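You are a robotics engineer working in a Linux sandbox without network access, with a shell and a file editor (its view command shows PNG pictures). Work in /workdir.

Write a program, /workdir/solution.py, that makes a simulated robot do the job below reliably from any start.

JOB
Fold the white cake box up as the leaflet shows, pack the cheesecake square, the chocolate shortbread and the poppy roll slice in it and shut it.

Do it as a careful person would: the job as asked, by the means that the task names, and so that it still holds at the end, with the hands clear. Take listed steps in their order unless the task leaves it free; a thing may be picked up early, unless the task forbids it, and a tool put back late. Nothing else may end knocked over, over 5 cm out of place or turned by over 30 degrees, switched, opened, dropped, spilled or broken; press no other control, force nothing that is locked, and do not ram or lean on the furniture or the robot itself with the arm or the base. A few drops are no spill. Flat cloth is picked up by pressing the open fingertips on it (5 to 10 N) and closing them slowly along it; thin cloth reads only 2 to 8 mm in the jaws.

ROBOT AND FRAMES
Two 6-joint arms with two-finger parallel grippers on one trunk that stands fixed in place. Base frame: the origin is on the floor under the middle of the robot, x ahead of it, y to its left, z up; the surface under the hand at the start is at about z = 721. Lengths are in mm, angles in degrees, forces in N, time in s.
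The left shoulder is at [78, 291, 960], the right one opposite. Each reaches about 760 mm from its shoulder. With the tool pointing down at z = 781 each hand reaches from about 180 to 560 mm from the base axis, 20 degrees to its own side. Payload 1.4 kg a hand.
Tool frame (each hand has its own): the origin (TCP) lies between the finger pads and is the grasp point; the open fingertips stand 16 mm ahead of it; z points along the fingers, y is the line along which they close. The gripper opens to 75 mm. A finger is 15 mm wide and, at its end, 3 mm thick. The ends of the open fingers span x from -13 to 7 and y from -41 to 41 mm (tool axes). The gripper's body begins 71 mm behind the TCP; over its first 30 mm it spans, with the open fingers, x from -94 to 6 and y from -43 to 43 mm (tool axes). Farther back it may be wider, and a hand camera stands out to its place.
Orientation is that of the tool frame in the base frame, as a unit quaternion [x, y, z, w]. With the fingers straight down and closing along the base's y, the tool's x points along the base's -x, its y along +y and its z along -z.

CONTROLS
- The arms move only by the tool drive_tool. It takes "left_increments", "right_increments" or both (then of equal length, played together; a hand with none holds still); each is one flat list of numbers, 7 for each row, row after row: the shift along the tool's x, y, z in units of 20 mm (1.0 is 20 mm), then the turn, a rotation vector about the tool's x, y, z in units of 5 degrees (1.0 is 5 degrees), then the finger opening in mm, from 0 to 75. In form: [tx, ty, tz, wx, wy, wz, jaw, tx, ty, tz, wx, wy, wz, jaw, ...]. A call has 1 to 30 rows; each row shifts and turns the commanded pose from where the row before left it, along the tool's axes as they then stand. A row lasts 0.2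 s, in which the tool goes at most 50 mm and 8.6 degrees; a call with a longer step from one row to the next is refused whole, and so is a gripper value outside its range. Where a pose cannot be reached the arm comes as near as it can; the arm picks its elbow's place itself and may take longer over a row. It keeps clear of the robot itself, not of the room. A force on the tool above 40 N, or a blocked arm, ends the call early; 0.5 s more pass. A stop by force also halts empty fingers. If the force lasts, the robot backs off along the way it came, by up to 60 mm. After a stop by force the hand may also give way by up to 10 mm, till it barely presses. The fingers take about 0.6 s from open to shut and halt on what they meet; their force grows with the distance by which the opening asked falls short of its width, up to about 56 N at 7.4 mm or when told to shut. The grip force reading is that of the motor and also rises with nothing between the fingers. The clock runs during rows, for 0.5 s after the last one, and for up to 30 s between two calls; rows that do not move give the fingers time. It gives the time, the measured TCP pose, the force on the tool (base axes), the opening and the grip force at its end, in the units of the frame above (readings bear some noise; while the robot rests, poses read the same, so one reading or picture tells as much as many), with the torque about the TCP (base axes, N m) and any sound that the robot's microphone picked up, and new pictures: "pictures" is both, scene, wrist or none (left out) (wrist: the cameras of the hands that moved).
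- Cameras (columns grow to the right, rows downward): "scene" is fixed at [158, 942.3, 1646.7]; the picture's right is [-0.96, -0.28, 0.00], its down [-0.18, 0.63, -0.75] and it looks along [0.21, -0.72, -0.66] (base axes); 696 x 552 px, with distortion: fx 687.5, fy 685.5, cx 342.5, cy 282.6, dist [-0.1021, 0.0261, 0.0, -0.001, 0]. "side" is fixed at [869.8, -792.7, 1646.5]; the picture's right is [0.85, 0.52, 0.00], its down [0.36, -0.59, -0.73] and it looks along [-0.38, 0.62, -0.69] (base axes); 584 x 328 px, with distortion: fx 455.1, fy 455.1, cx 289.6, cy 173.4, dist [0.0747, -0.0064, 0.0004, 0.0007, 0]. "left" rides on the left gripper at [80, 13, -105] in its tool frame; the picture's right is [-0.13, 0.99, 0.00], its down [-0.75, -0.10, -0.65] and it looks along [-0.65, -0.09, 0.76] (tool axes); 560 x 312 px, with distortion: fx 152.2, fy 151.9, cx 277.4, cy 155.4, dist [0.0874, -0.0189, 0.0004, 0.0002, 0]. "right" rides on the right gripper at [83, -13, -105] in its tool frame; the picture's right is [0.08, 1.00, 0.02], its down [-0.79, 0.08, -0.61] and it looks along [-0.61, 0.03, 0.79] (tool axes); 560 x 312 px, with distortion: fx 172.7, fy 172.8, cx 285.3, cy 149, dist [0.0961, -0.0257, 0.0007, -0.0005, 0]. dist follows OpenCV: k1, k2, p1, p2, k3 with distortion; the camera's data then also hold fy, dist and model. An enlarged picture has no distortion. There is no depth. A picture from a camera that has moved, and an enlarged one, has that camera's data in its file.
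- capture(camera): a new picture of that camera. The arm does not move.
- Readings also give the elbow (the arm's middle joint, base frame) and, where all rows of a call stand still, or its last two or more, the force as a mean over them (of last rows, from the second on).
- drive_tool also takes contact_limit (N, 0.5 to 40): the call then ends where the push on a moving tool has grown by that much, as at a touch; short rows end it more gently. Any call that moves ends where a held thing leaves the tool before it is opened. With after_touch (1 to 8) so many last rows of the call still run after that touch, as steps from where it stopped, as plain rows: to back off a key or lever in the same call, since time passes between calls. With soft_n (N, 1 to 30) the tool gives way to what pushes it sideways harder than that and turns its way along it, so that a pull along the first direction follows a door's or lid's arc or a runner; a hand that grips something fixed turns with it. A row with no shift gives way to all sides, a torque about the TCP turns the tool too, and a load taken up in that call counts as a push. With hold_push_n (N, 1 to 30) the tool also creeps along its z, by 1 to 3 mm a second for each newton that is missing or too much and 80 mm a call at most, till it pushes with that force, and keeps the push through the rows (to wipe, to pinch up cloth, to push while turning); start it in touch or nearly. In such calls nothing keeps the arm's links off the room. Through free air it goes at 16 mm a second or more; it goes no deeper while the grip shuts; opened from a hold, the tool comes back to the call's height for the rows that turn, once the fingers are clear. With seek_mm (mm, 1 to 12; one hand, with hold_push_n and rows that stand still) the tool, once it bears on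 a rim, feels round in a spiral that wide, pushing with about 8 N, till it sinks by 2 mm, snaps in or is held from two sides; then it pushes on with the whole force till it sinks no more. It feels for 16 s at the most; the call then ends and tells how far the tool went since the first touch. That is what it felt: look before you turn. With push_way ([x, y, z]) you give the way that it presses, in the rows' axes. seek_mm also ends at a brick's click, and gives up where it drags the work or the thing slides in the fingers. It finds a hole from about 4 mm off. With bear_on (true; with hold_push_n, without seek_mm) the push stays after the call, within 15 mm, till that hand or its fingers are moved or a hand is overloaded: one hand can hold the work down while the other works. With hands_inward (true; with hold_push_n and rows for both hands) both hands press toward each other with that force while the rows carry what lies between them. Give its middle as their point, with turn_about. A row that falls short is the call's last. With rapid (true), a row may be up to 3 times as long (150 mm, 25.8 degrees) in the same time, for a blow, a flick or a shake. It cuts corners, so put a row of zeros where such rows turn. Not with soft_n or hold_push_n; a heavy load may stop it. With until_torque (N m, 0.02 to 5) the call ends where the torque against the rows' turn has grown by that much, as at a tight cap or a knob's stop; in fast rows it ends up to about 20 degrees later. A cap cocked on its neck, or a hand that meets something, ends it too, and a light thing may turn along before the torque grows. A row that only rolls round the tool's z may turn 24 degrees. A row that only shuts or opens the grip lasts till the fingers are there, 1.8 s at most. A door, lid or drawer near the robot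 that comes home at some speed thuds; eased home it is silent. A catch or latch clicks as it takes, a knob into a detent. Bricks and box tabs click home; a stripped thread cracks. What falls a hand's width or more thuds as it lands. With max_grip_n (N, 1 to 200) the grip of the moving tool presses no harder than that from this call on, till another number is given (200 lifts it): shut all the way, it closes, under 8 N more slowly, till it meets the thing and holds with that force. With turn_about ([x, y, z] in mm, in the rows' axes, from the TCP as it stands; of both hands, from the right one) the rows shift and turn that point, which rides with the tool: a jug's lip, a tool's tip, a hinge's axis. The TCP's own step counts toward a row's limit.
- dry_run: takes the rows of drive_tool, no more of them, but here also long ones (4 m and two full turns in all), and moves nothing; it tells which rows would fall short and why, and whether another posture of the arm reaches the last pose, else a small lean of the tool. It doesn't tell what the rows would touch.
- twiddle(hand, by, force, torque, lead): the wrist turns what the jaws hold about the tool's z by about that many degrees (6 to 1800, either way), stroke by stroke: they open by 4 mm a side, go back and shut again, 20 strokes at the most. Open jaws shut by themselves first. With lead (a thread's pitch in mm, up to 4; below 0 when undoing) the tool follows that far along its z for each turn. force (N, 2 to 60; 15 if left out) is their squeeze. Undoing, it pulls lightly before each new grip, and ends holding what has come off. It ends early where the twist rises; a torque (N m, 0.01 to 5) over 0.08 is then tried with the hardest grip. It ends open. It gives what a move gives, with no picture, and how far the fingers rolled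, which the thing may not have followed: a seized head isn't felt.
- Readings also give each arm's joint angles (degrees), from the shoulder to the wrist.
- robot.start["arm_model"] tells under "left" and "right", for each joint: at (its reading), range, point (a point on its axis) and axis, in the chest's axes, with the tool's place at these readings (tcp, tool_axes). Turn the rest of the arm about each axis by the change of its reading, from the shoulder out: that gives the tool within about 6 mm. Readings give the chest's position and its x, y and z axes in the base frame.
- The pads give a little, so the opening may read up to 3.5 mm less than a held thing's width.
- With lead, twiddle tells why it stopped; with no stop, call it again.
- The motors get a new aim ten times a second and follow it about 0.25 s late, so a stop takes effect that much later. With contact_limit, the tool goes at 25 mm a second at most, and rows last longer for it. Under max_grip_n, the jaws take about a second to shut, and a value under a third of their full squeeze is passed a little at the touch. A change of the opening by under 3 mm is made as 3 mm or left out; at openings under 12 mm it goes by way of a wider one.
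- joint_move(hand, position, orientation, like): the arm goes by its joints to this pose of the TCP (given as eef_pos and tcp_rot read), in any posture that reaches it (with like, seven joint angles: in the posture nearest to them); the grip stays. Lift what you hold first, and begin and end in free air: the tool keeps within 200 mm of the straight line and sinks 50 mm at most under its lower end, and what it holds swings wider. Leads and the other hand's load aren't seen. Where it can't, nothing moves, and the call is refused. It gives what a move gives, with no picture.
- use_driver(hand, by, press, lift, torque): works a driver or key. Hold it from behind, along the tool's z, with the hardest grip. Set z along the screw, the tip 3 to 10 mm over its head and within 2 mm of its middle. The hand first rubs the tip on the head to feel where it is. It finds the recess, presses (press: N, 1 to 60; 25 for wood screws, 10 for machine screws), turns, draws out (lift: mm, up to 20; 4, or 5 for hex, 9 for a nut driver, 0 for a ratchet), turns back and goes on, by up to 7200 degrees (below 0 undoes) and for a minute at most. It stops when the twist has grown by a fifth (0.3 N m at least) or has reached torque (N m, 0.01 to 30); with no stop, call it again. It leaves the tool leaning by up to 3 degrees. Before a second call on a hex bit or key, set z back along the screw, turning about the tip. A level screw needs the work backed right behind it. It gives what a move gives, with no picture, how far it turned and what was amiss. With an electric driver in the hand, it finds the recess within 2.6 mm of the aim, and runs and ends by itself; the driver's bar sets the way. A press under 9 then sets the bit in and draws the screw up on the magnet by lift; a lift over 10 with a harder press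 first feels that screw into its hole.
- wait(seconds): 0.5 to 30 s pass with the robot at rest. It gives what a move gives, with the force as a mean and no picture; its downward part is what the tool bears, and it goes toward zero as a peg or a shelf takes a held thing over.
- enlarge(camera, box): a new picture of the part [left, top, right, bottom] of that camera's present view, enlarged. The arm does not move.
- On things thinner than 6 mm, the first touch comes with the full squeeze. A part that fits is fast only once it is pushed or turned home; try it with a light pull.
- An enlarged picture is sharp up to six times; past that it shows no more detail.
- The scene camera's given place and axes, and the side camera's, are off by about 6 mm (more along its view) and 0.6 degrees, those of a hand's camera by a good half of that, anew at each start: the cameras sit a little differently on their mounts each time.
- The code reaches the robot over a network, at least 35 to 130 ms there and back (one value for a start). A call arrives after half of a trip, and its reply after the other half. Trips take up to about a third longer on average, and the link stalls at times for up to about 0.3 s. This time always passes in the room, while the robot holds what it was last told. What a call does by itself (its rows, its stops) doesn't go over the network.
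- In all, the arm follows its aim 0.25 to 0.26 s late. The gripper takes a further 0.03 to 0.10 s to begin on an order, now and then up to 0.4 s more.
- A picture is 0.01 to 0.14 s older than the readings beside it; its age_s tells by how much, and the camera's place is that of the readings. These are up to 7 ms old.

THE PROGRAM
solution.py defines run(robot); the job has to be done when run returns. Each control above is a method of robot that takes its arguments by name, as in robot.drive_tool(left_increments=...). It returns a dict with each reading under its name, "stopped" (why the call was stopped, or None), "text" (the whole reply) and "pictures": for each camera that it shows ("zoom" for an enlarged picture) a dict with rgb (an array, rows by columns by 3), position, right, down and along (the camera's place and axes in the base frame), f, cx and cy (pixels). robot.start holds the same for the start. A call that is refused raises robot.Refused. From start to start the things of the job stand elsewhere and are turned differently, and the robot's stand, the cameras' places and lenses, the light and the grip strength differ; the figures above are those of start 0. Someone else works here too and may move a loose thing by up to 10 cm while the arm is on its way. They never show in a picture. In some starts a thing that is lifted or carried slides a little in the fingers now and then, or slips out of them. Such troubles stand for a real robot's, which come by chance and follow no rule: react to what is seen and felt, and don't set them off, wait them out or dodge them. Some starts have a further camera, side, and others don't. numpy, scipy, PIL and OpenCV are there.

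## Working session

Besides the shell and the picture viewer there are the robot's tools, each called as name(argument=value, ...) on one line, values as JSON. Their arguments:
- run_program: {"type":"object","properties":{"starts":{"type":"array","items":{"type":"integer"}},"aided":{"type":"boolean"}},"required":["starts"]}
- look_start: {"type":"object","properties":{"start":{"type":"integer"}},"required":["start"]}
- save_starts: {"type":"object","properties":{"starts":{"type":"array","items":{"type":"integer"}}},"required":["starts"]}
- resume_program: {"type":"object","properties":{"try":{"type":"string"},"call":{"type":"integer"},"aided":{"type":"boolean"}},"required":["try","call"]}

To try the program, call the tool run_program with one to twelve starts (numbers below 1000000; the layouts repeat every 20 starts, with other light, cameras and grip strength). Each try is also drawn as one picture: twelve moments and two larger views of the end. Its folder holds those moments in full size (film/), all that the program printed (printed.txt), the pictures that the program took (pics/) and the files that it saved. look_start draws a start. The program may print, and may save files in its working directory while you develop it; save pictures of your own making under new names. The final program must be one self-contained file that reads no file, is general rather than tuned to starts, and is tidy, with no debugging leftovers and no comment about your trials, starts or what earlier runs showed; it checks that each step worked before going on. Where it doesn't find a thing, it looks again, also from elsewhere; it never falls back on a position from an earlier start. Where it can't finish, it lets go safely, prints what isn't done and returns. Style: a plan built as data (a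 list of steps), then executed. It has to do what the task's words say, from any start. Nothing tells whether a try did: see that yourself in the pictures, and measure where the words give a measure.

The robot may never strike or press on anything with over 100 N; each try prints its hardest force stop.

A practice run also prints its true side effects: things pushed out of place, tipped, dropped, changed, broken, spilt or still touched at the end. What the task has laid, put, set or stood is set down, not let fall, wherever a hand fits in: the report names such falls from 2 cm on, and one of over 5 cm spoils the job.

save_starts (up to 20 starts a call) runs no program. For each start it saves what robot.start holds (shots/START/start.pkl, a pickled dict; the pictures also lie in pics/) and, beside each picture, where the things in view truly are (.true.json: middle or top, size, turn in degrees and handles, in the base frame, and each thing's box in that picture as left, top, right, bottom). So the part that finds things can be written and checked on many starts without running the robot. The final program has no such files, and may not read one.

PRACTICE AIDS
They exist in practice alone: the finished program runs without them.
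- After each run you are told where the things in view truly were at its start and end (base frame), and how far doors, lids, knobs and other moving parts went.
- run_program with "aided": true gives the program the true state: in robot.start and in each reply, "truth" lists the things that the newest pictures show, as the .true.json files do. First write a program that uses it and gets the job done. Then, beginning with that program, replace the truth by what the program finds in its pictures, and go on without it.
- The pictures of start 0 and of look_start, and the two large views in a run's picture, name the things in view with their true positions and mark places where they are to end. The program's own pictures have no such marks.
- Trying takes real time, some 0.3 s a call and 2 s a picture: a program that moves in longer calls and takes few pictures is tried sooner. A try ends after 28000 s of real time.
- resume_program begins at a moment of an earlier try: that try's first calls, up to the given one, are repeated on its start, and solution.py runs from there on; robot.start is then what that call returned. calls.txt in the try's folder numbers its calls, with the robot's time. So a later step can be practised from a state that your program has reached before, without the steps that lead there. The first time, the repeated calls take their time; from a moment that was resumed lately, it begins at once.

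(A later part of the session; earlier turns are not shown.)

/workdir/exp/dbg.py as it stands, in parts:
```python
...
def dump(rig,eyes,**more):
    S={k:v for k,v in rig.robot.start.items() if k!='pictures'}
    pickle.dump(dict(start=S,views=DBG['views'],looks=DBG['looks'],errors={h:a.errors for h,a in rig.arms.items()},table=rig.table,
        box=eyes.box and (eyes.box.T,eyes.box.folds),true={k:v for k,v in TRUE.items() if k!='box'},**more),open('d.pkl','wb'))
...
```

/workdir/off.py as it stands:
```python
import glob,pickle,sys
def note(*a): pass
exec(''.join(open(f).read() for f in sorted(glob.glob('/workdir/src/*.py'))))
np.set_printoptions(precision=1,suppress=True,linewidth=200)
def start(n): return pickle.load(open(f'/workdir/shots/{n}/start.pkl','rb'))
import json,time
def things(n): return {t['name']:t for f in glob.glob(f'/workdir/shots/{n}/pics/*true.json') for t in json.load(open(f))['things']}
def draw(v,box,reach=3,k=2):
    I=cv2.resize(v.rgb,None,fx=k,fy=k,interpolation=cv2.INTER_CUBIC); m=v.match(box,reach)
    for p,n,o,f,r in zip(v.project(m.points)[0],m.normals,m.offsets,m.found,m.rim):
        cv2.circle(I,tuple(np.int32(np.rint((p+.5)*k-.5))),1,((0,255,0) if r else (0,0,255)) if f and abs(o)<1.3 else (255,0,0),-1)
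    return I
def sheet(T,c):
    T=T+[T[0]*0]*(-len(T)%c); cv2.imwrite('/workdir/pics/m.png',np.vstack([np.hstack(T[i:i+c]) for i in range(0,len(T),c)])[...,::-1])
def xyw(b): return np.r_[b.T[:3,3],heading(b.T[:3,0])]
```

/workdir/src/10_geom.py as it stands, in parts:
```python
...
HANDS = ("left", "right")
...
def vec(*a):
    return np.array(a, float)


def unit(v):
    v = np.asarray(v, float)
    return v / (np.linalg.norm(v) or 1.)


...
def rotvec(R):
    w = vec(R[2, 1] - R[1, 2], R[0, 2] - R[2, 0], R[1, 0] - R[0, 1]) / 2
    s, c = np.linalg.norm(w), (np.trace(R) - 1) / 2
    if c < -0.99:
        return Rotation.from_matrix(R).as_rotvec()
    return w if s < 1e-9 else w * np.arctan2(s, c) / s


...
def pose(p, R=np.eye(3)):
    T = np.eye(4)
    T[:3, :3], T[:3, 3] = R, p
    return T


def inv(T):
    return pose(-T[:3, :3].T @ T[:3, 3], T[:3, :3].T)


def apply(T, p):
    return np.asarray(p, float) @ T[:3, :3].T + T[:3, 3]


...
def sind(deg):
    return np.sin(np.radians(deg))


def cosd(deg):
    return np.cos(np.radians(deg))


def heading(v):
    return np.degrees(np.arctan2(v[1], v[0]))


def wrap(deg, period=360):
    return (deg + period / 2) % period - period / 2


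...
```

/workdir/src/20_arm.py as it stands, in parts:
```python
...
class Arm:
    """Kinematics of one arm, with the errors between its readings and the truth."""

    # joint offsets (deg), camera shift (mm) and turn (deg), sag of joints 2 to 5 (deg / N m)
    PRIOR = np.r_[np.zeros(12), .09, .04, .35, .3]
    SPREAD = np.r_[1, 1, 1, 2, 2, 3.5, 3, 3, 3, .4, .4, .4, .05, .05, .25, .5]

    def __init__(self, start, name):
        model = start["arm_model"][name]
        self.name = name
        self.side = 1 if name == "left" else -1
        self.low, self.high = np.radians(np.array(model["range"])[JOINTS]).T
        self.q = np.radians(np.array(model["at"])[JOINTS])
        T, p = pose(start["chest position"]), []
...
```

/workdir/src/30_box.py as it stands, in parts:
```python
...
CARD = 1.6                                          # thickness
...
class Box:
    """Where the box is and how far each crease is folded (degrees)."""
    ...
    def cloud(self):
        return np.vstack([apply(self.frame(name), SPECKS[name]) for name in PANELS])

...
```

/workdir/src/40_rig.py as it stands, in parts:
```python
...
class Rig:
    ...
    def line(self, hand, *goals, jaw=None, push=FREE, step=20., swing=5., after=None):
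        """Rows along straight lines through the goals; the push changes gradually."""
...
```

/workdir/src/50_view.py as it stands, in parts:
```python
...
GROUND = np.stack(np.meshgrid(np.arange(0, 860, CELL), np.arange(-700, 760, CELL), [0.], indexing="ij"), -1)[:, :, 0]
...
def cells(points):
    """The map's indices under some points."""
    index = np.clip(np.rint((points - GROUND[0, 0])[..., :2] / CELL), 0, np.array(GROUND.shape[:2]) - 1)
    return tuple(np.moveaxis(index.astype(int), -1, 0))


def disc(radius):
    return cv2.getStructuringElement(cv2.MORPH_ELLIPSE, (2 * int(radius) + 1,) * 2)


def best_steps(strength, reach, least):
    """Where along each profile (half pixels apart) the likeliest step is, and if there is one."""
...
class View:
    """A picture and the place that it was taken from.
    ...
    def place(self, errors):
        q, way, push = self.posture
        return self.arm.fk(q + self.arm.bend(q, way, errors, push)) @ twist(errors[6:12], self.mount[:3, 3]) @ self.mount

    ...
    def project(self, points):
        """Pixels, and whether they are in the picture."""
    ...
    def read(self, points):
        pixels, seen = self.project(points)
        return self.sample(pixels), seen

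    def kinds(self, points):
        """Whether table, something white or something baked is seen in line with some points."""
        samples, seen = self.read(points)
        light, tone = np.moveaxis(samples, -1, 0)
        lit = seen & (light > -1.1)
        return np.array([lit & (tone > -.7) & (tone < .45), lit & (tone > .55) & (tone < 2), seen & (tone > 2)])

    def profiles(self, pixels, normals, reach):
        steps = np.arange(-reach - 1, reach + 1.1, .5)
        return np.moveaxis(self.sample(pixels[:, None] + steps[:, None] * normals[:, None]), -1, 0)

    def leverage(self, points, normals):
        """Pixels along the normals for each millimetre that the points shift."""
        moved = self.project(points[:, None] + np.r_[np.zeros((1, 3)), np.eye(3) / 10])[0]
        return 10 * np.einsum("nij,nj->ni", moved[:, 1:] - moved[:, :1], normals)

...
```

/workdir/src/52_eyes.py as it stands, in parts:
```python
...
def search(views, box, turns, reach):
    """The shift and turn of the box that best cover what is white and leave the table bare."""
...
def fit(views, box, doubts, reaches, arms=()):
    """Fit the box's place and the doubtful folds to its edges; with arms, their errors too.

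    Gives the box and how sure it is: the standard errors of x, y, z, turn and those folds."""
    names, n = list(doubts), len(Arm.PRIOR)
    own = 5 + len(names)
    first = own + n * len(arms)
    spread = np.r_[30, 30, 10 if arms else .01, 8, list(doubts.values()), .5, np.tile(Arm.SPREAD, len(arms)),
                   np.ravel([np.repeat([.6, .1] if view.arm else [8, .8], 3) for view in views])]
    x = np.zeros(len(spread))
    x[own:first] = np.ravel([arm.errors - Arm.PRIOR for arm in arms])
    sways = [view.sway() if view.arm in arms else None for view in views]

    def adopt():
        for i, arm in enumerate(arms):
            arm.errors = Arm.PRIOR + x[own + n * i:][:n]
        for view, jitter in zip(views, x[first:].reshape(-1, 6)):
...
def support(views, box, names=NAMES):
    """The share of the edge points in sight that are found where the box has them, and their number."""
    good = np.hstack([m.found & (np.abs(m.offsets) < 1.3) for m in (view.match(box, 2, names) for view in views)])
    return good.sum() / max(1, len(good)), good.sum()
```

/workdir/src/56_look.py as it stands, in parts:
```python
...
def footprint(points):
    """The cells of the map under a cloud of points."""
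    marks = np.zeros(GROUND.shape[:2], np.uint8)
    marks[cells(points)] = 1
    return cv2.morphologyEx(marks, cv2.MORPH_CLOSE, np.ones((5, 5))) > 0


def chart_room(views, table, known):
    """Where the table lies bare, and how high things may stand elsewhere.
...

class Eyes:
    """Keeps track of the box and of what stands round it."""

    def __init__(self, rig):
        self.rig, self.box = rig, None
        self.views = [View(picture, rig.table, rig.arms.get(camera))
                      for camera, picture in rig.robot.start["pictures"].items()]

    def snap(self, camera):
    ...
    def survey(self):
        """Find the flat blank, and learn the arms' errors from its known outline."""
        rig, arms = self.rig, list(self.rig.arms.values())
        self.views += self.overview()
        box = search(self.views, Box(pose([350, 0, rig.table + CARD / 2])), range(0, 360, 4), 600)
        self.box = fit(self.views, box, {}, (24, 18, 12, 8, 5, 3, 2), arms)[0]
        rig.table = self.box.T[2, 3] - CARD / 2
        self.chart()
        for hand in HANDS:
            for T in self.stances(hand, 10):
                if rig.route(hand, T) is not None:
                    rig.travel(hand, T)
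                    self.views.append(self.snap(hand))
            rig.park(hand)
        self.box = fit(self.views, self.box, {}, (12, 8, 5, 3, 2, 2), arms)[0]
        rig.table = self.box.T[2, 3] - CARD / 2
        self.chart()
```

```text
truly, at the start (base frame, mm): white cake box middle [427.0, 169.0, 712.0], turned 149.0 degrees; cheesecake square middle [642.0, 137.0, 725.0], turned -83.0 degrees; white cake box inside top [426.0, 168.0, 713.0], turned 149.0 degrees; chocolate shortbread middle [577.0, -158.0, 722.0], turned 84.0 degrees; poppy roll slice middle [635.0, -17.0, 723.0], turned -151.0 degrees; white cake box right side middle [331.0, 227.0, 712.0], turned to 0.0 degrees (shut 90.0, open 0.0); white cake box right front ear middle [392.0, 326.0, 712.0], turned to -0.0 degrees (shut 90.0, open 0.0); white cake box front wall middle [487.0, 268.0, 712.0], turned to -0.0 degrees (shut 90.0, open 0.0); white cake box wall top middle [502.0, 292.0, 712.0], turned to -0.0 degrees (shut 90.0, open 0.0); white cake box lid flap middle [252.0, -118.0, 712.0], turned to 0.0 degrees (shut 90.0, open 0.0); white cake box inner wall middle [516.0, 316.0, 712.0], turned to -0.0 degrees (shut 90.0, open 0.0); white cake box left lid wing middle [395.0, -83.0, 712.0], turned to 0.0 degrees (shut 90.0, open 0.0); white cake box right back ear middle [272.0, 129.0, 712.0], turned to 0.0 degrees (shut 90.0, open 0.0); white cake box lid middle [309.0, -26.0, 712.0], turned to 0.0 degrees (shut 90.0, open 0.0); white cake box back wall middle [367.0, 70.0, 712.0], turned to -0.0 degrees (shut 90.0, open 0.0); white cake box left side middle [523.0, 111.0, 712.0], turned to -0.0 degrees (shut 90.0, open 0.0)
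truly, at the end (base frame, mm): white cake box middle [427.0, 169.0, 712.0], turned 149.0 degrees; cheesecake square middle [642.0, 137.0, 725.0], turned -83.0 degrees; white cake box inside top [426.0, 168.0, 713.0], turned 149.0 degrees; chocolate shortbread middle [577.0, -158.0, 722.0], turned 84.0 degrees; poppy roll slice middle [635.0, -17.0, 723.0], turned -151.0 degrees; fork middle [270.0, -498.0, 757.0], turned -7.0 degrees; white cake box right side middle [331.0, 227.0, 712.0], turned to 0.0 degrees (shut 90.0, open 0.0); white cake box right front ear middle [392.0, 326.0, 712.0], turned to -0.0 degrees (shut 90.0, open 0.0); white cake box right back ear middle [272.0, 129.0, 712.0], turned to 0.0 degrees (shut 90.0, open 0.0); white cake box lid flap middle [252.0, -118.0, 712.0], turned to 0.0 degrees (shut 90.0, open 0.0); white cake box front wall middle [487.0, 268.0, 712.0], turned to -0.0 degrees (shut 90.0, open 0.0); white cake box wall top middle [502.0, 292.0, 712.0], turned to -0.0 degrees (shut 90.0, open 0.0); white cake box inner wall middle [516.0, 316.0, 712.0], turned to -0.0 degrees (shut 90.0, open 0.0); white cake box left lid wing middle [395.0, -83.0, 712.0], turned to 0.0 degrees (shut 90.0, open 0.0); white cake box back wall middle [367.0, 70.0, 712.0], turned to -0.0 degrees (shut 90.0, open 0.0); boiled egg half middle [293.0, -680.0, 767.0], turned 175.0 degrees
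truly, parts that move: white cake box right side turns from 90 (shut) to 0 (open) degrees: 0 at the start, 0 to 0 on the way, 0 at the end; white cake box right front ear turns from 90 (shut) to 0 (open) degrees: -0 at the start, -0 to -0 on the way, -0 at the end; white cake box front wall turns from 90 (shut) to 0 (open) degrees: -0 at the start, -0 to -0 on the way, -0 at the end; white cake box wall top turns from 90 (shut) to 0 (open) degrees: -0 at the start, -0 to -0 on the way, -0 at the end; white cake box lid flap turns from 90 (shut) to 0 (open) degrees: 0 at the start, 0 to 0 on the way, 0 at the end; white cake box inner wall turns from 90 (shut) to 0 (open) degrees: -0 at the start, -0 to -0 on the way, -0 at the end; white cake box left lid wing turns from 90 (shut) to 0 (open) degrees: 0 at the start, 0 to 0 on the way, 0 at the end; white cake box right back ear turns from 90 (shut) to 0 (open) degrees: 0 at the start, 0 to 0 on the way, 0 at the end

start 29: the program ran to its end; ended at 115 s after 53 calls; force stops 0; side effects: none; picture: runs/049_start29/film.png
truly, at the start (base frame, mm): white cake box middle [313.0, 30.0, 724.0], turned -163.0 degrees; cheesecake square middle [511.0, -47.0, 736.0], turned -121.0 degrees; white cake box inside top [313.0, 29.0, 725.0], turned -163.0 degrees; chocolate shortbread middle [483.0, 66.0, 736.0], turned -83.0 degrees; poppy roll slice middle [454.0, 216.0, 736.0], turned -22.0 degrees; white cake box back wall middle [347.0, -80.0, 724.0], turned to -0.0 degrees (shut 90.0, open 0.0); white cake box right back ear middle [240.0, -113.0, 724.0], turned to 0.0 degrees (shut 90.0, open 0.0); white cake box left back ear middle [453.0, -47.0, 724.0], turned to -0.0 degrees (shut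 90.0, open 0.0); white cake box right side middle [206.0, -3.0, 724.0], turned to -0.0 degrees (shut 90.0, open 0.0); white cake box lid middle [380.0, -187.0, 724.0], turned to 0.0 degrees (shut 90.0, open 0.0); white cake box left side middle [420.0, 63.0, 724.0], turned to -0.0 degrees (shut 90.0, open 0.0); white cake box wall top middle [270.0, 168.0, 724.0], turned to -0.0 degrees (shut 90.0, open 0.0); white cake box inner wall middle [262.0, 194.0, 724.0], turned to -0.0 degrees (shut 90.0, open 0.0); white cake box front wall middle [278.0, 141.0, 724.0], turned to -0.0 degrees (shut 90.0, open 0.0); white cake box right lid wing middle [283.0, -222.0, 724.0], turned to 0.0 degrees (shut 90.0, open 0.0); white cake box left lid wing middle [480.0, -160.0, 724.0], turned to 0.0 degrees (shut 90.0, open 0.0)
truly, at the end (base frame, mm): white cake box middle [313.0, 30.0, 724.0], turned -163.0 degrees; cheesecake square middle [511.0, -47.0, 736.0], turned -121.0 degrees; white cake box inside top [313.0, 29.0, 725.0], turned -163.0 degrees; chocolate shortbread middle [483.0, 66.0, 736.0], turned -83.0 degrees; poppy roll slice middle [454.0, 216.0, 736.0], turned -22.0 degrees; white cake box right lid wing middle [283.0, -222.0, 724.0], turned to 0.0 degrees (shut 90.0, open 0.0); white cake box inner wall middle [262.0, 194.0, 724.0], turned to -0.0 degrees (shut 90.0, open 0.0); fork middle [367.0, -502.0, 769.0], turned 29.0 degrees; white cake box wall top middle [270.0, 168.0, 724.0], turned to -0.0 degrees (shut 90.0, open 0.0); white cake box lid flap middle [412.0, -290.0, 724.0], turned to 0.0 degrees (shut 90.0, open 0.0); white cake box front wall middle [278.0, 141.0, 724.0], turned to -0.0 degrees (shut 90.0, open 0.0); white cake box left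 front ear middle [385.0, 174.0, 724.0], turned to -0.0 degrees (shut 90.0, open 0.0); white cake box lid middle [380.0, -187.0, 724.0], turned to 0.0 degrees (shut 90.0, open 0.0); white cake box right back ear middle [240.0, -113.0, 724.0], turned to 0.0 degrees (shut 90.0, open 0.0); white cake box right front ear middle [171.0, 108.0, 724.0], turned to -0.0 degrees (shut 90.0, open 0.0); leaflet middle [552.0, 406.0, 856.0], turned 105.0 degrees
truly, parts that move: white cake box back wall turns from 90 (shut) to 0 (open) degrees: -0 at the start, -0 to -0 on the way, -0 at the end; white cake box right back ear turns from 90 (shut) to 0 (open) degrees: 0 at the start, 0 to 0 on the way, 0 at the end; white cake box left back ear turns from 90 (shut) to 0 (open) degrees: -0 at the start, -0 to -0 on the way, -0 at the end; white cake box right side turns from 90 (shut) to 0 (open) degrees: -0 at the start, -0 to -0 on the way, -0 at the end; white cake box lid turns from 90 (shut) to 0 (open) degrees: 0 at the start, 0 to 0 on the way, 0 at the end; white cake box left side turns from 90 (shut) to 0 (open) degrees: -0 at the start, -0 to -0 on the way, -0 at the end; white cake box wall top turns from 90 (shut) to 0 (open) degrees: -0 at the start, -0 to -0 on the way, -0 at the end; white cake box inner wall turns from 90 (shut) to 0 (open) degrees: -0 at the start, -0 to -0 on the way, -0 at the end

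start 30: the program ran to its end; ended at 113 s after 54 calls; force stops 0; side effects: none; picture: runs/049_start30/film.png
truly, at the start (base frame, mm): white cake box middle [365.0, 168.0, 718.0], turned 164.0 degrees; cheesecake square middle [557.0, 148.0, 729.0], turned -171.0 degrees; white cake box inside top [364.0, 167.0, 719.0], turned 164.0 degrees; chocolate shortbread middle [514.0, -57.0, 730.0], turned -109.0 degrees; poppy roll slice middle [434.0, -184.0, 729.0], turned 0.0 degrees; folded daffodil napkin middle [464.0, -571.0, 832.0], turned 45.0 degrees; white cake box right side middle [257.0, 199.0, 718.0], turned to 0.0 degrees (shut 90.0, open 0.0); white cake box back wall middle [332.0, 57.0, 718.0], turned to -0.0 degrees (shut 90.0, open 0.0); white cake box right back ear middle [225.0, 89.0, 718.0], turned to 0.0 degrees (shut 90.0, open 0.0); white cake box left side middle [472.0, 136.0, 718.0], turned to 0.0 degrees (shut 90.0, open 0.0); white cake box left back ear middle [440.0, 26.0, 718.0], turned to 0.0 degrees (shut 90.0, open 0.0); white cake box front wall middle [397.0, 279.0, 718.0], turned to -0.0 degrees (shut 90.0, open 0.0); white cake box lid middle [301.0, -51.0, 718.0], turned to 0.0 degrees (shut 90.0, open 0.0); white cake box right front ear middle [290.0, 311.0, 718.0], turned to -0.0 degrees (shut 90.0, open 0.0); white cake box right lid wing middle [201.0, -26.0, 718.0], turned to 0.0 degrees (shut 90.0, open 0.0); white cake box wall top middle [405.0, 306.0, 718.0], turned to -0.0 degrees (shut 90.0, open 0.0)
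truly, at the end (base frame, mm): white cake box middle [365.0, 168.0, 718.0], turned 164.0 degrees; cheesecake square middle [557.0, 148.0, 729.0], turned -171.0 degrees; white cake box inside top [364.0, 167.0, 719.0], turned 164.0 degrees; chocolate shortbread middle [514.0, -57.0, 730.0], turned -109.0 degrees; poppy roll slice middle [434.0, -184.0, 729.0], turned 0.0 degrees; white cake box right front ear middle [290.0, 311.0, 718.0], turned to -0.0 degrees (shut 90.0, open 0.0); white cake box right side middle [257.0, 199.0, 718.0], turned to 0.0 degrees (shut 90.0, open 0.0); white cake box front wall middle [397.0, 279.0, 718.0], turned to -0.0 degrees (shut 90.0, open 0.0); white cake box wall top middle [405.0, 306.0, 718.0], turned to -0.0 degrees (shut 90.0, open 0.0); white cake box inner wall middle [413.0, 333.0, 718.0], turned to -0.0 degrees (shut 90.0, open 0.0); white cake box lid flap middle [271.0, -154.0, 718.0], turned to 0.0 degrees (shut 90.0, open 0.0); white cake box right back ear middle [225.0, 89.0, 718.0], turned to 0.0 degrees (shut 90.0, open 0.0); folded daffodil napkin middle [464.0, -571.0, 832.0], turned 45.0 degrees; white cake box left front ear middle [505.0, 248.0, 718.0], turned to -0.0 degrees (shut 90.0, open 0.0); white cake box lid middle [301.0, -51.0, 718.0], turned to 0.0 degrees (shut 90.0, open 0.0); white cake box back wall middle [332.0, 57.0, 718.0], turned to -0.0 degrees (shut 90.0, open 0.0)
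truly, parts that move: white cake box right side turns from 90 (shut) to 0 (open) degrees: 0 at the start, 0 to 0 on the way, 0 at the end; white cake box back wall turns from 90 (shut) to 0 (open) degrees: -0 at the start, -0 to -0 on the way, -0 at the end; white cake box right back ear turns from 90 (shut) to 0 (open) degrees: 0 at the start, 0 to 0 on the way, 0 at the end; white cake box left side turns from 90 (shut) to 0 (open) degrees: 0 at the start, 0 to 0 on the way, 0 at the end; white cake box left back ear turns from 90 (shut) to 0 (open) degrees: 0 at the start, 0 to 0 on the way, 0 at the end; white cake box front wall turns from 90 (shut) to 0 (open) degrees: -0 at the start, -0 to -0 on the way, -0 at the end; white cake box lid turns from 90 (shut) to 0 (open) degrees: 0 at the start, 0 to 0 on the way, 0 at the end; white cake box right front ear turns from 90 (shut) to 0 (open) degrees: -0 at the start, -0 to -0 on the way, -0 at the end

start 31: the program ran to its end; ended at 117 s after 53 calls; force stops 0; side effects: none; picture: runs/049_start31/film.png
truly, at the start (base frame, mm): white cake box middle [291.0, 139.0, 721.0], turned -172.0 degrees; cheesecake square middle [519.0, 40.0, 734.0], turned -83.0 degrees; white cake box inside top [291.0, 138.0, 722.0], turned -172.0 degrees; chocolate shortbread middle [495.0, 227.0, 733.0], turned 104.0 degrees; poppy roll slice middle [523.0, -107.0, 731.0], turned -107.0 degrees; white cake box lid middle [321.0, -86.0, 721.0], turned to 0.0 degrees (shut 90.0, open 0.0); white cake box left front ear middle [387.0, 269.0, 721.0], turned to -0.0 degrees (shut 90.0, open 0.0); white cake box front wall middle [276.0, 254.0, 721.0], turned to -0.0 degrees (shut 90.0, open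 0.0); white cake box back wall middle [306.0, 25.0, 721.0], turned to -0.0 degrees (shut 90.0, open 0.0); white cake box wall top middle [272.0, 282.0, 721.0], turned to -0.0 degrees (shut 90.0, open 0.0); white cake box left lid wing middle [424.0, -77.0, 721.0], turned to 0.0 degrees (shut 90.0, open 0.0); white cake box left side middle [402.0, 154.0, 721.0], turned to 0.0 degrees (shut 90.0, open 0.0); white cake box inner wall middle [269.0, 310.0, 721.0], turned to -0.0 degrees (shut 90.0, open 0.0); white cake box right lid wing middle [219.0, -104.0, 721.0], turned to 0.0 degrees (shut 90.0, open 0.0); white cake box left back ear middle [417.0, 40.0, 721.0], turned to 0.0 degrees (shut 90.0, open 0.0); white cake box lid flap middle [335.0, -193.0, 721.0], turned to 0.0 degrees (shut 90.0, open 0.0)
truly, at the end (base frame, mm): white cake box middle [291.0, 139.0, 721.0], turned -172.0 degrees; cheesecake square middle [519.0, 40.0, 734.0], turned -83.0 degrees; white cake box inside top [291.0, 138.0, 722.0], turned -172.0 degrees; chocolate shortbread middle [495.0, 227.0, 733.0], turned 104.0 degrees; poppy roll slice middle [523.0, -107.0, 731.0], turned -107.0 degrees; white cake box inner wall middle [269.0, 310.0, 721.0], turned to -0.0 degrees (shut 90.0, open 0.0); fork middle [273.0, -471.0, 766.0], turned 7.0 degrees; white cake box wall top middle [272.0, 282.0, 721.0], turned to -0.0 degrees (shut 90.0, open 0.0); white cake box front wall middle [276.0, 254.0, 721.0], turned to -0.0 degrees (shut 90.0, open 0.0); white cake box right front ear middle [165.0, 240.0, 721.0], turned to -0.0 degrees (shut 90.0, open 0.0); white cake box left front ear middle [387.0, 269.0, 721.0], turned to -0.0 degrees (shut 90.0, open 0.0); white cake box lid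 flap middle [335.0, -193.0, 721.0], turned to 0.0 degrees (shut 90.0, open 0.0); white cake box right side middle [180.0, 125.0, 721.0], turned to 0.0 degrees (shut 90.0, open 0.0); white cake box right lid wing middle [219.0, -104.0, 721.0], turned to 0.0 degrees (shut 90.0, open 0.0); white cake box left side middle [402.0, 154.0, 721.0], turned to 0.0 degrees (shut 90.0, open 0.0); white cake box lid middle [321.0, -86.0, 721.0], turned to 0.0 degrees (shut 90.0, open 0.0)
truly, parts that move: white cake box lid turns from 90 (shut) to 0 (open) degrees: 0 at the start, 0 to 0 on the way, 0 at the end; white cake box left front ear turns from 90 (shut) to 0 (open) degrees: -0 at the start, -0 to -0 on the way, -0 at the end; white cake box front wall turns from 90 (shut) to 0 (open) degrees: -0 at the start, -0 to -0 on the way, -0 at the end; white cake box back wall turns from 90 (shut) to 0 (open) degrees: -0 at the start, -0 to -0 on the way, -0 at the end; white cake box wall top turns from 90 (shut) to 0 (open) degrees: -0 at the start, -0 to -0 on the way, -0 at the end; white cake box left lid wing turns from 90 (shut) to 0 (open) degrees: 0 at the start, 0 to 0 on the way, 0 at the end; white cake box left side turns from 90 (shut) to 0 (open) degrees: 0 at the start, 0 to 0 on the way, 0 at the end; white cake box inner wall turns from 90 (shut) to 0 (open) degrees: -0 at the start, -0 to -0 on the way, -0 at the end
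```

```bash
cd /workdir; tail -qn1 runs/049_*/log.txt | cut -c1-150; du -sh runs; df -h . | tail -1
```

```text
cal [1.  4.5 0.2 0.7] 0.7 28 117.0 8.6
cal [  15.7 -157.6    2.3 -178.4] 0.1 28 103.7 8.4
cal [-8.4 -2.4 -0.5 -0.8] 0.8 28 110.2 8.7
cal [ 0.3  0.9 -0.4  0.7] 0.8 28 107.0 8.7
cal [-3.8  7.3  3.2  1.1] 0.8 28 110.0 8.2
cal [-2.4 -3.1  0.3 -1. ] 0.3 28 126.3 8.3
cal [-7.5  7.2  2.6  1.4] 0.8 28 104.8 8.8
cal [-16.2   5.2   0.7   0.4] 0.8 28 113.2 9.3
cal [ -99.2 -134.1   -4.5  177.5] 0.0 28 116.8 8.2
cal [1.7 7.8 1.7 1.6] 0.7 28 115.2 9.6
cal [13.6 -1.8 -0.4 -0.7] 0.7 28 112.6 8.6
cal [ 9.9 -2.   0.5 -1.2] 0.8 28 116.8 8.4
782M	runs
/dev/vda        252G  2.3G   79G   3% /
```

```bash
cd /workdir
cat >> off.py <<'E'
class D: pass
def load(path,cal=True,upto=None):
    d=D(); d.__dict__.update(pickle.load(open(path+'/d.pkl','rb'))); d.arms={h:Arm(d.start,h) for h in HANDS}; d.raw=d.views
    if cal:
        for h in HANDS: d.arms[h].errors=d.errors[h]
    def view(i):
        p,table,a,T,f,n=d.raw[i]; p=dict(p); p['rgb']=cv2.imdecode(p['rgb'],1); arm=None
        if a: arm=d.arms[a[0]]; arm.q,arm.way,arm.push=a[1:]
        v=View(p,table,arm); v.true=Box(T,f); v.n=n; return v
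    d.view=view; d.views=[view(i) for i in range(len(d.raw))[:upto]]
    return d
E
cat > t.py <<'E'
exec(open('off.py').read())
for n in range(20,32):
    d=load(f'runs/049_start{n}',False); tb=d.views[-1].true; A=list(d.arms.values())
    c,sd=fit(d.views,tb,{},(24,18,12,8,5,3,2,2,2),A)
    jit=np.array([np.r_[(v.T-v.place(v.arm.errors))[:3,3],10*np.degrees(rotvec((v.T@inv(v.place(v.arm.errors)))[:3,:3]))] for v in d.views if v.arm])
    print(n,xyw(c)-xyw(tb),sd,'jit',np.sqrt((jit**2).mean(0)))
    if n in (22,27,30): print('   ',A[0].errors,'\n   ',A[1].errors)
E
python3 t.py 2>&1 | cut -c1-170
```

```text
20 [1.  4.5 0.3 0.7] [0.4 0.5 0.7 0.1] jit [0.5 0.5 0.4 1.2 0.9 1.1]
21 [ 3.6 -2.2 -1.2 -1. ] [0.4 0.5 0.8 0.1] jit [0.6 0.7 0.5 1.4 1.2 1.2]
22 [-8.4 -2.4 -0.5 -0.8] [0.4 0.4 0.8 0.1] jit [0.4 0.6 0.6 1.7 1.1 0.7]
    [ 0.3 -1.5  0.7  0.3  0.2  1.3 -0.5 -0.3  4.5 -0.3 -0.2 -0.   0.1  0.   0.3 -0.7] 
    [-0.7  0.  -0.7  2.9 -0.2 -4.1  0.4  0.7  0.6 -0.  -0.2 -0.1  0.   0.   0.3  0.4]
23 [ 0.3  0.9 -0.4  0.7] [0.5 0.6 0.8 0.1] jit [0.5 0.5 0.6 1.7 1.2 0.9]
24 [-3.7  7.3  3.1  1.1] [0.4 0.6 0.8 0.1] jit [0.4 0.5 0.7 1.2 1.  1.1]
25 [-2.4 -3.1  0.3 -1. ] [0.6 0.8 0.9 0.1] jit [0.4 0.3 0.4 0.9 0.8 1. ]
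26 [-7.5  7.1  2.6  1.4] [0.4 0.5 0.7 0.1] jit [0.5 0.5 0.7 1.4 1.  1.1]
27 [-16.2   5.2   0.6   0.4] [0.5 0.5 0.7 0.1] jit [0.5 0.6 0.6 1.4 1.  1.3]
    [-0.3 -1.2  0.9  2.8  1.5  1.9 -1.1 -1.4  4.5 -0.  -0.2  0.   0.1 -0.   0.3 -1. ] 
    [ 1.4  0.3 -1.2  2.4  1.9 -0.2 -4.4  1.3  4.1 -0.  -0.  -0.   0.1  0.1  0.3 -0.5]
28 [  3.7 -10.   -1.3  -2.1] [0.5 0.7 0.8 0.1] jit [0.3 0.3 0.5 0.7 0.7 0.8]
29 [1.7 7.8 1.8 1.6] [0.4 0.5 0.7 0.1] jit [0.4 0.5 0.4 1.  0.8 1.1]
30 [13.5 -1.8 -0.6 -0.7] [0.5 0.5 0.8 0.1] jit [0.5 0.4 0.5 1.4 1.1 1. ]
    [ 0.6 -1.7  0.8 -4.5  0.5 -0.5 -3.5  0.5 -2.2 -0.3  0.  -0.   0.1 -0.   0.1 -0.7] 
    [-0.6 -1.1  0.5 -3.5 -0.1  0.9  1.5  1.2 -0.1 -0.3  0.1 -0.   0.1  0.   0.2 -0.1]
31 [ 9.9 -2.   0.4 -1.2] [0.4 0.5 0.7 0.1] jit [0.4 0.4 0.4 1.3 0.9 1. ]
```

```bash
cd /workdir && cat > t.py <<'E'
exec(open('off.py').read())
for n in (22,26,27,28,30,31):
    d=load(f'runs/049_start{n}',False); tb=d.views[-1].true; o=[]
    for a in d.arms.values():
        c,sd=fit([v for v in d.views if v.arm is a],tb,{},(24,18,12,8,5,3,2,2),[a])
        f=lambda b:vec(np.linalg.norm((b.T[:3,3]-a.foot)[:2]),heading(b.T[:3,0])-heading(b.T[:3,3]-a.foot),b.T[2,3])
        o.append(f(c)-f(tb))
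    print(n,*o,'fixed',*[xyw(fit([v],tb,{},(12,8,5,3,2,2))[0])-xyw(tb) for v in d.views if not v.arm])
E
python3 t.py 2>&1 | cut -c1-170
```

```text
22 [-6.8  0.2  1.2] [-9.7 -1.3 -0.3] fixed [ 3.8  7.6  0.  -1.2] [-7.3 -6.7  0.  -0.2]
26 [-12.    1.4   3.9] [-0.4  0.   3.1] fixed [ 7.5 -0.4  0.   0.1] [-1.9 -2.3  0.   0.3]
27 [-17.6  -0.5   3.7] [-7.6 -1.1  3.3] fixed [ 3.  -3.9  0.  -0.1] [-1.6  3.2  0.  -0.2]
28 [ 7.3 -0.7 -0.4] [-5.3 -1.5 -1.8] fixed [-2.9 -7.   0.  -0.2] [ 0.1 -3.7  0.  -0.1]
30 [12.9 -1.5  0.5] [ 5.3  0.6 -1.9] fixed [-2.5 -4.1  0.  -0.4] [9.  5.4 0.  0.1]
31 [ 9.2 -2.1  0.3] [ 1.9 -0.1  1.1] fixed [-4.6  6.5  0.  -0.3] [-5.7  2.1  0.  -0.3]
```

```bash
cd /workdir
python3 - <<'E'
s=open('/workdir/src/52_eyes.py').read()
s=s.replace("else [8, .8]","else [15, 1.5]")
open('/workdir/src/52_eyes.py','w').write(s)
s=open('/workdir/src/56_look.py').read()
s=s.replace("""        box = search(self.views, Box(pose([350, 0, rig.table + CARD / 2])), range(0, 360, 4), 600)
        self.box = fit(self.views, box, {}, (24, 18, 12, 8, 5, 3, 2), arms)[0]
""","""        self.box = find_blank(self.views, arms, rig.table)
""")
s=s.replace('''class Eyes:''','''def find_blank(views, arms, table):
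    """The flat blank, whichever way round it fits better, while the arms' errors are unknown."""
    def fitted(guess):
        for arm in arms:
            arm.errors = Arm.PRIOR
        return fit(views, guess, {}, (24, 18, 12, 8, 5, 3, 2), arms)[0]

    first = search(views, Box(pose([350, 0, table + CARD / 2])), range(0, 180, 4), 600)
    second = search(views, first, range(168, 193, 4), 300)
    return fitted(max(first, second, key=lambda guess: support(views, fitted(guess))[1]))


class Eyes:''')
open('/workdir/src/56_look.py','w').write(s)
E
sed -i 's/range(0, 180, 4), 600/range(-90, 90, 4), 600/' src/56_look.py
cat > t.py <<'E'
exec(open('off.py').read())
T=[];E=[]
for n in range(20,32):
    p=f'runs/049_start{n}'; d=load(p,False); tb=d.views[-1].true; A=list(d.arms.values())
    b=find_blank([v for v in d.views if v.n<=d.views[7].n],A,721)
    b=fit(d.views,b,{},(12,8,5,3,2,2),A)[0]; E+=[a.errors for a in A]
    D0=pickle.load(open(p+'/d.pkl','rb')); D0.update(errors={h:d.arms[h].errors for h in HANDS},box=(b.T,b.folds),table=b.T[2,3]-.8); pickle.dump(D0,open(p+'/d.pkl','wb'))
    bare,before,H=chart_room(d.views,b.T[2,3]-.8,footprint(b.cloud()))
    I=np.zeros(H.shape+(3,),np.uint8); I[bare]=(90,130,220); I[before]=60; I[footprint(b.cloud())]=230
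    I[H>0]=np.c_[np.full((H>0).sum(),255),np.clip(255-H[H>0]*2.2,0,255),0*H[H>0]]
    I=I[::-1,::-1].copy(); cv2.putText(I,str(n),(5,20),0,.7,(255,255,255),2); T.append(I)
    print(n,xyw(b)-xyw(tb),np.array([v.tones for v in d.views if v.arm is A[0]]).std(0)*100,np.ptp(d.views[-1].tones).round(2))
sheet(T,4); np.set_printoptions(precision=2); print(np.mean(E,0),'\n',np.std(E,0))
E
python3 t.py 2>&1 | cut -c1-170
```

```text
20 [1.  4.7 0.2 0.7] [0.8 2.5] 0.19
21 [ 3.6 -2.4 -1.4 -1. ] [0.6 0.7] 0.21
22 [-8.4 -2.5 -0.6 -0.8] [0.6 2.4] 0.22
23 [ 0.3  1.  -0.4  0.7] [1.1 1.4] 0.14
24 [-3.7  7.7  3.2  1.2] [1.1 0.4] 0.19
25 [-2.5 -3.5  0.1 -1.1] [1.  0.5] 0.16
26 [-7.5  7.4  2.6  1.4] [0.8 2.1] 0.17
27 [-16.3   5.3   0.6   0.4] [0.6 1.3] 0.2
28 [  3.7 -10.8  -1.2  -2.3] [1.2 2.2] 0.19
29 [1.7 8.1 1.7 1.7] [1.  1.8] 0.18
30 [13.8 -2.1 -0.5 -0.7] [0.9 3.1] 0.17
31 [ 9.9 -2.2  0.5 -1.2] [0.9 0.5] 0.18
[ 0.   -0.9  -0.06 -0.32  0.39 -0.01 -1.13  0.11  0.64 -0.05 -0.18 -0.    0.09  0.04  0.31 -0.41] 
 [1.12 0.52 0.57 2.2  1.01 2.24 3.68 1.6  3.87 0.19 0.21 0.06 0.03 0.03 0.09 0.46]
```

View /workdir/pics/m.png

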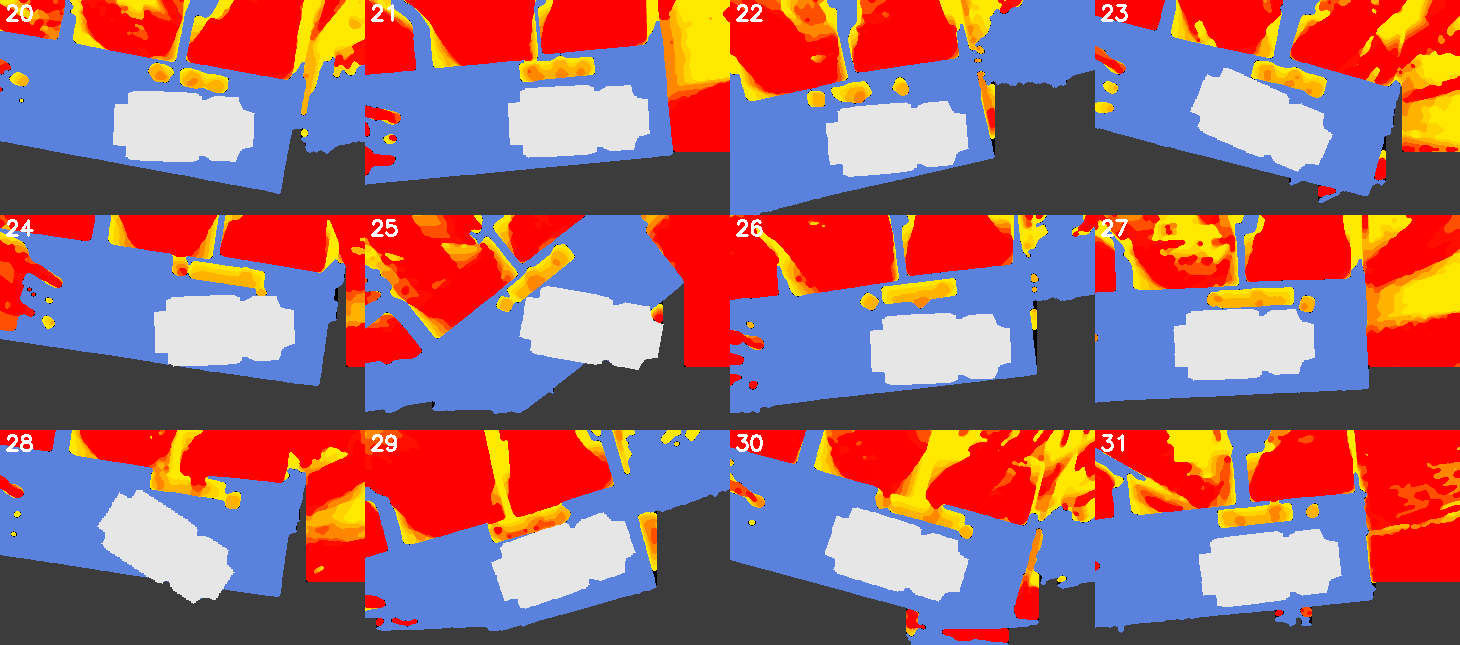

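```bash
cd /workdir && python3 - <<'E'
s=open('/workdir/src/56_look.py').read()
a=s.index('TALL = '); b=s.index('def find_blank'); c=s.index('class Eyes')
open('/workdir/src/52_eyes.py','a').write('\n\n'+s[b:c].rstrip()+'\n')
open('/workdir/src/56_look.py','w').write(s[:a]+s[c:])
s=open('/workdir/src/20_arm.py').read()
s=s.replace("PRIOR = np.r_[np.zeros(12), .09, .04, .35, .3]","PRIOR = np.r_[0, -.8, np.zeros(10), .09, .04, .3, -.4]")
s=s.replace("SPREAD = np.r_[1, 1, 1, 2, 2, 3.5, 3, 3, 3,","SPREAD = np.r_[1.2, 1, 1, 2.5, 2, 3, 4, 3, 4,")
open('/workdir/src/20_arm.py','w').write(s)
E
cat > src/54_room.py <<'E'


# ---------------------------------------------------------------- the table and the pastries

TALL = 290.                                         # taken for the height of what can't be seen past
PASTRIES = ("chocolate shortbread", "cheesecake square", "poppy roll slice")

Pastry = namedtuple("Pastry", "foot yaw width height corners")


def footprint(points):
    """The cells of the map under a cloud of points."""
    marks = np.zeros(GROUND.shape[:2], np.uint8)
    marks[cells(points)] = 1
    return cv2.morphologyEx(marks, cv2.MORPH_CLOSE, np.ones((5, 5))) > 0


def votes(views, z):
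    """For each cell at some height: how many views see table, white and baked things there."""
    return sum(view.kinds(GROUND + z * Z) * 1 for view in views)


def chart_room(views, table, covered):
    """For each cell: how far it lies from the table's near edge, and how high things may stand on it.

    Whatever stands on a cell is lower than any ray that passes over it and ends on the table."""
    blue, white, baked = votes(views, table)
    framed = sum(view.project(GROUND + table * Z)[1] * 1 for view in views)
    bare = np.uint8(blue >= np.maximum(np.clip((white + baked) / 2, 1, 3), framed / 5))
    bare = cv2.morphologyEx(bare, cv2.MORPH_OPEN, disc(2))
    patches = cv2.connectedComponents(cv2.morphologyEx(bare | covered, cv2.MORPH_CLOSE, disc(2)))[1]
    clear = patches == np.median(patches[covered])
    seen = clear & (bare > 0)
    front = GROUND[seen.argmax(0), np.arange(seen.shape[1])][seen.any(0)]
    pairs = np.random.default_rng(0).choice(front, (200, 2))
    origin, inward = max(((a, unit(np.cross(b - a, Z))) for a, b in pairs if b[1] > a[1]),
                         key=lambda line: (np.abs((front - line[0]) @ line[1]) < 5).sum())
    depth, along = (GROUND - origin) @ inward, GROUND @ np.cross(Z, inward)
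    ends = np.percentile(along[seen & (np.abs(depth - 90) < 80)], (.3, 99.7))
    beyond = np.abs(along - np.clip(along, *ends))
    heights = np.full(bare.shape, TALL, np.float32)
    for height in (110, 80, 55, 35, 20, 10):
        heights[votes(views, table + height)[0] >= 2] = height
    heights[clear | (depth < 12)] = 0
    heights = cv2.medianBlur(cv2.morphologyEx(heights, cv2.MORPH_OPEN, disc(2)), 5)
    return depth, np.where((beyond > 8) & ~covered, np.minimum(60 + beyond, TALL), heights)


def prism(pastry):
    angles = pastry.yaw + (np.arange(pastry.corners) + .5) * 360 / pastry.corners
    ring = np.c_[cosd(angles), sind(angles), 0 * angles] * pastry.width / 2 / cosd(180 / pastry.corners)
    return pastry.foot + np.r_[ring, ring + pastry.height * Z]


def fit_pastry(views, guess, spread):
    """Fit place, turn, width and height to the outline; gives the share of it that then fits."""
    def shaped(x):
        return Pastry(guess.foot + [*x[:2], 0], *(guess[1:4] + x[2:]), guess.corners)

    x, spread = np.zeros(5), np.array(spread, float)
    for reach in (10, 7, 5, 3, 2):
        corners, rows, misses, count = prism(shaped(x)), [np.zeros((0, 5))], [[]], 0
        moves = np.stack([prism(shaped(x + step)) - corners for step in np.eye(5)], -1)
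        for view in views:
            pixels, seen = view.project(corners)
            if not seen.all():
                continue
            hull = cv2.convexHull(np.float32(pixels), returnPoints=False)[:, 0]
            sides = pixels[np.roll(hull, -1)] - pixels[hull]
            lengths = np.linalg.norm(sides, axis=1)
            at = np.interp((np.arange(48) + .5) / 48 * lengths.sum(), np.r_[0, lengths.cumsum()], np.arange(len(hull) + 1))
            side, share = at.astype(int), (at % 1)[:, None]
            mix = np.eye(len(corners))[hull[side]] * (1 - share) + np.eye(len(corners))[np.roll(hull, -1)[side]] * share
            normals = sides[side, ::-1] * [1, -1] / lengths[side, None]
            light, tone = view.profiles(mix @ pixels, normals, reach)
            tone = np.clip(tone, 1, 3.5)
            offsets, found = best_steps((tone[:, :-4] - tone[:, 4:]) * (light[:, 4:] > -1.3), reach, .5)
            rows.append(np.einsum("ni,nc,cij->nj", view.leverage(mix @ corners, normals), mix, moves)[found])
            misses.append(offsets[found] - .5)
            count += (found | (light[:, -1] > -1.3)).sum()
        J, miss, scale = np.vstack(rows), np.hstack(misses), max(1, reach / 2.5)
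        weight = (scale + miss ** 2 / scale) ** -2
        x += np.linalg.solve(J.T @ (J * weight[:, None]) + np.diag(spread ** -2), J.T @ (weight * miss) - x / spread ** 2)
    return shaped(x), (np.abs(miss) < 1.2).sum() / max(count, 30)


def find_pastries(views, table, where):
    """The pastries that lie on some cells of the map, by name."""
    blue, white, baked = votes(views, table + 12)
    evidence = np.float32(where & (baked > 1.5 * (blue + white)))
    evidence, found = cv2.filter2D(evidence, -1, np.float32(disc(6) / disc(6).sum())), []
    while evidence.max() > .55 and len(found) < 12:
        foot = GROUND.reshape(-1, 3)[cv2.blur(evidence, (3, 3)).argmax()] + (table + 1) * Z
        evidence[np.linalg.norm((GROUND - foot)[..., :2], axis=-1) < 46] = 0
        near = sorted((view for view in views if view.kinds(foot[None] + 12 * Z)[2]),
                      key=lambda view: np.linalg.norm(view.T[:3, 3] - foot))[:8]
        pastry, share = max((fit_pastry(near, Pastry(foot, yaw, 53., 22., corners), (15, 15, 25, 3, 2))
                             for yaw, corners in ((0, 20), (0, 4), (30, 4), (60, 4))), key=lambda f: f[1])
        top = pastry.foot + pastry.height * Z + np.mgrid[-15:16:6, -15:16:6, :1].reshape(3, -1).T
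        if share > .55:
            found.append((share, np.median([view.read(top)[0][:, 0] for view in near]), pastry))
    note("pastries", [(round(s, 2), round(float(l), 2), p.corners) for s, l, p in found])
    return {PASTRIES[2 if pastry.corners > 4 else int(light > -1.35)]: pastry
            for _, light, pastry in sorted(found, key=lambda f: f[0])}
E
cat > t.py <<'E'
exec(open('off.py').read())
np.set_printoptions(legacy='1.25')
def note(*a): print(*a[1:],end=' ')
T=[]
for n in range(20,32):
    p=f'runs/049_start{n}'; d=load(p); tb=d.views[-1].true
    b=fit(d.views,Box(*d.box),{},(12,8,5,3,2))[0]; G=b.T@inv(tb.T)
    depth,H=chart_room(d.views,d.table,footprint(b.cloud()))
    I=np.zeros(H.shape+(3,),np.uint8); I[:]=(90,130,220); I[depth<0]=60; I[footprint(b.cloud())]+=30
    I[H>0]=np.c_[np.full((H>0).sum(),255),np.clip(255-H[H>0]*2.2,0,255),0*H[H>0]]
    t0=time.time(); print(n,end=' '); P=find_pastries(d.views,d.table,(depth>0)&(H<TALL))
    for k,q in P.items():
        t=d.true[k]; print(k[:3],np.r_[(q.foot-apply(G,t['centre']))[:2],wrap(q.yaw-t['yaw']-heading(G[:3,0]),90)*(q.corners==4),q.width-t['size'][0],q.height-t['size'][2]].round().astype(int),end=' ')
        cv2.polylines(I,[np.int32(np.array(cells(prism(q)[:q.corners])).T[:,::-1])],True,(0,0,0))
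    print('%.1f'%(time.time()-t0))
    I=I[::-1,::-1].copy(); cv2.putText(I,str(n),(5,20),0,.7,(255,255,255),2); T.append(I)
sheet(T,4); print([d.true[k]['size'] for k in PASTRIES])
E
python3 t.py 2>&1 | tr -s ' ' | cut -c1-200
```

```text
20 Traceback (most recent call last):
 File "/workdir/t.py", line 11, in <module>
 t0=time.time(); print(n,end=' '); P=find_pastries(d.views,d.table,(depth>0)&(H<TALL))
 ~~~~~~~~~~~~~^^^^^^^^^^^^^^^^^^^^^^^^^^^^^^^^^^^^
 File "<string>", line 973, in find_pastries
 File "<string>", line 973, in <genexpr>
 File "<string>", line 938, in fit_pastry
 File "<string>", line 934, in shaped
TypeError: unsupported operand type(s) for +: 'int' and 'list'
```

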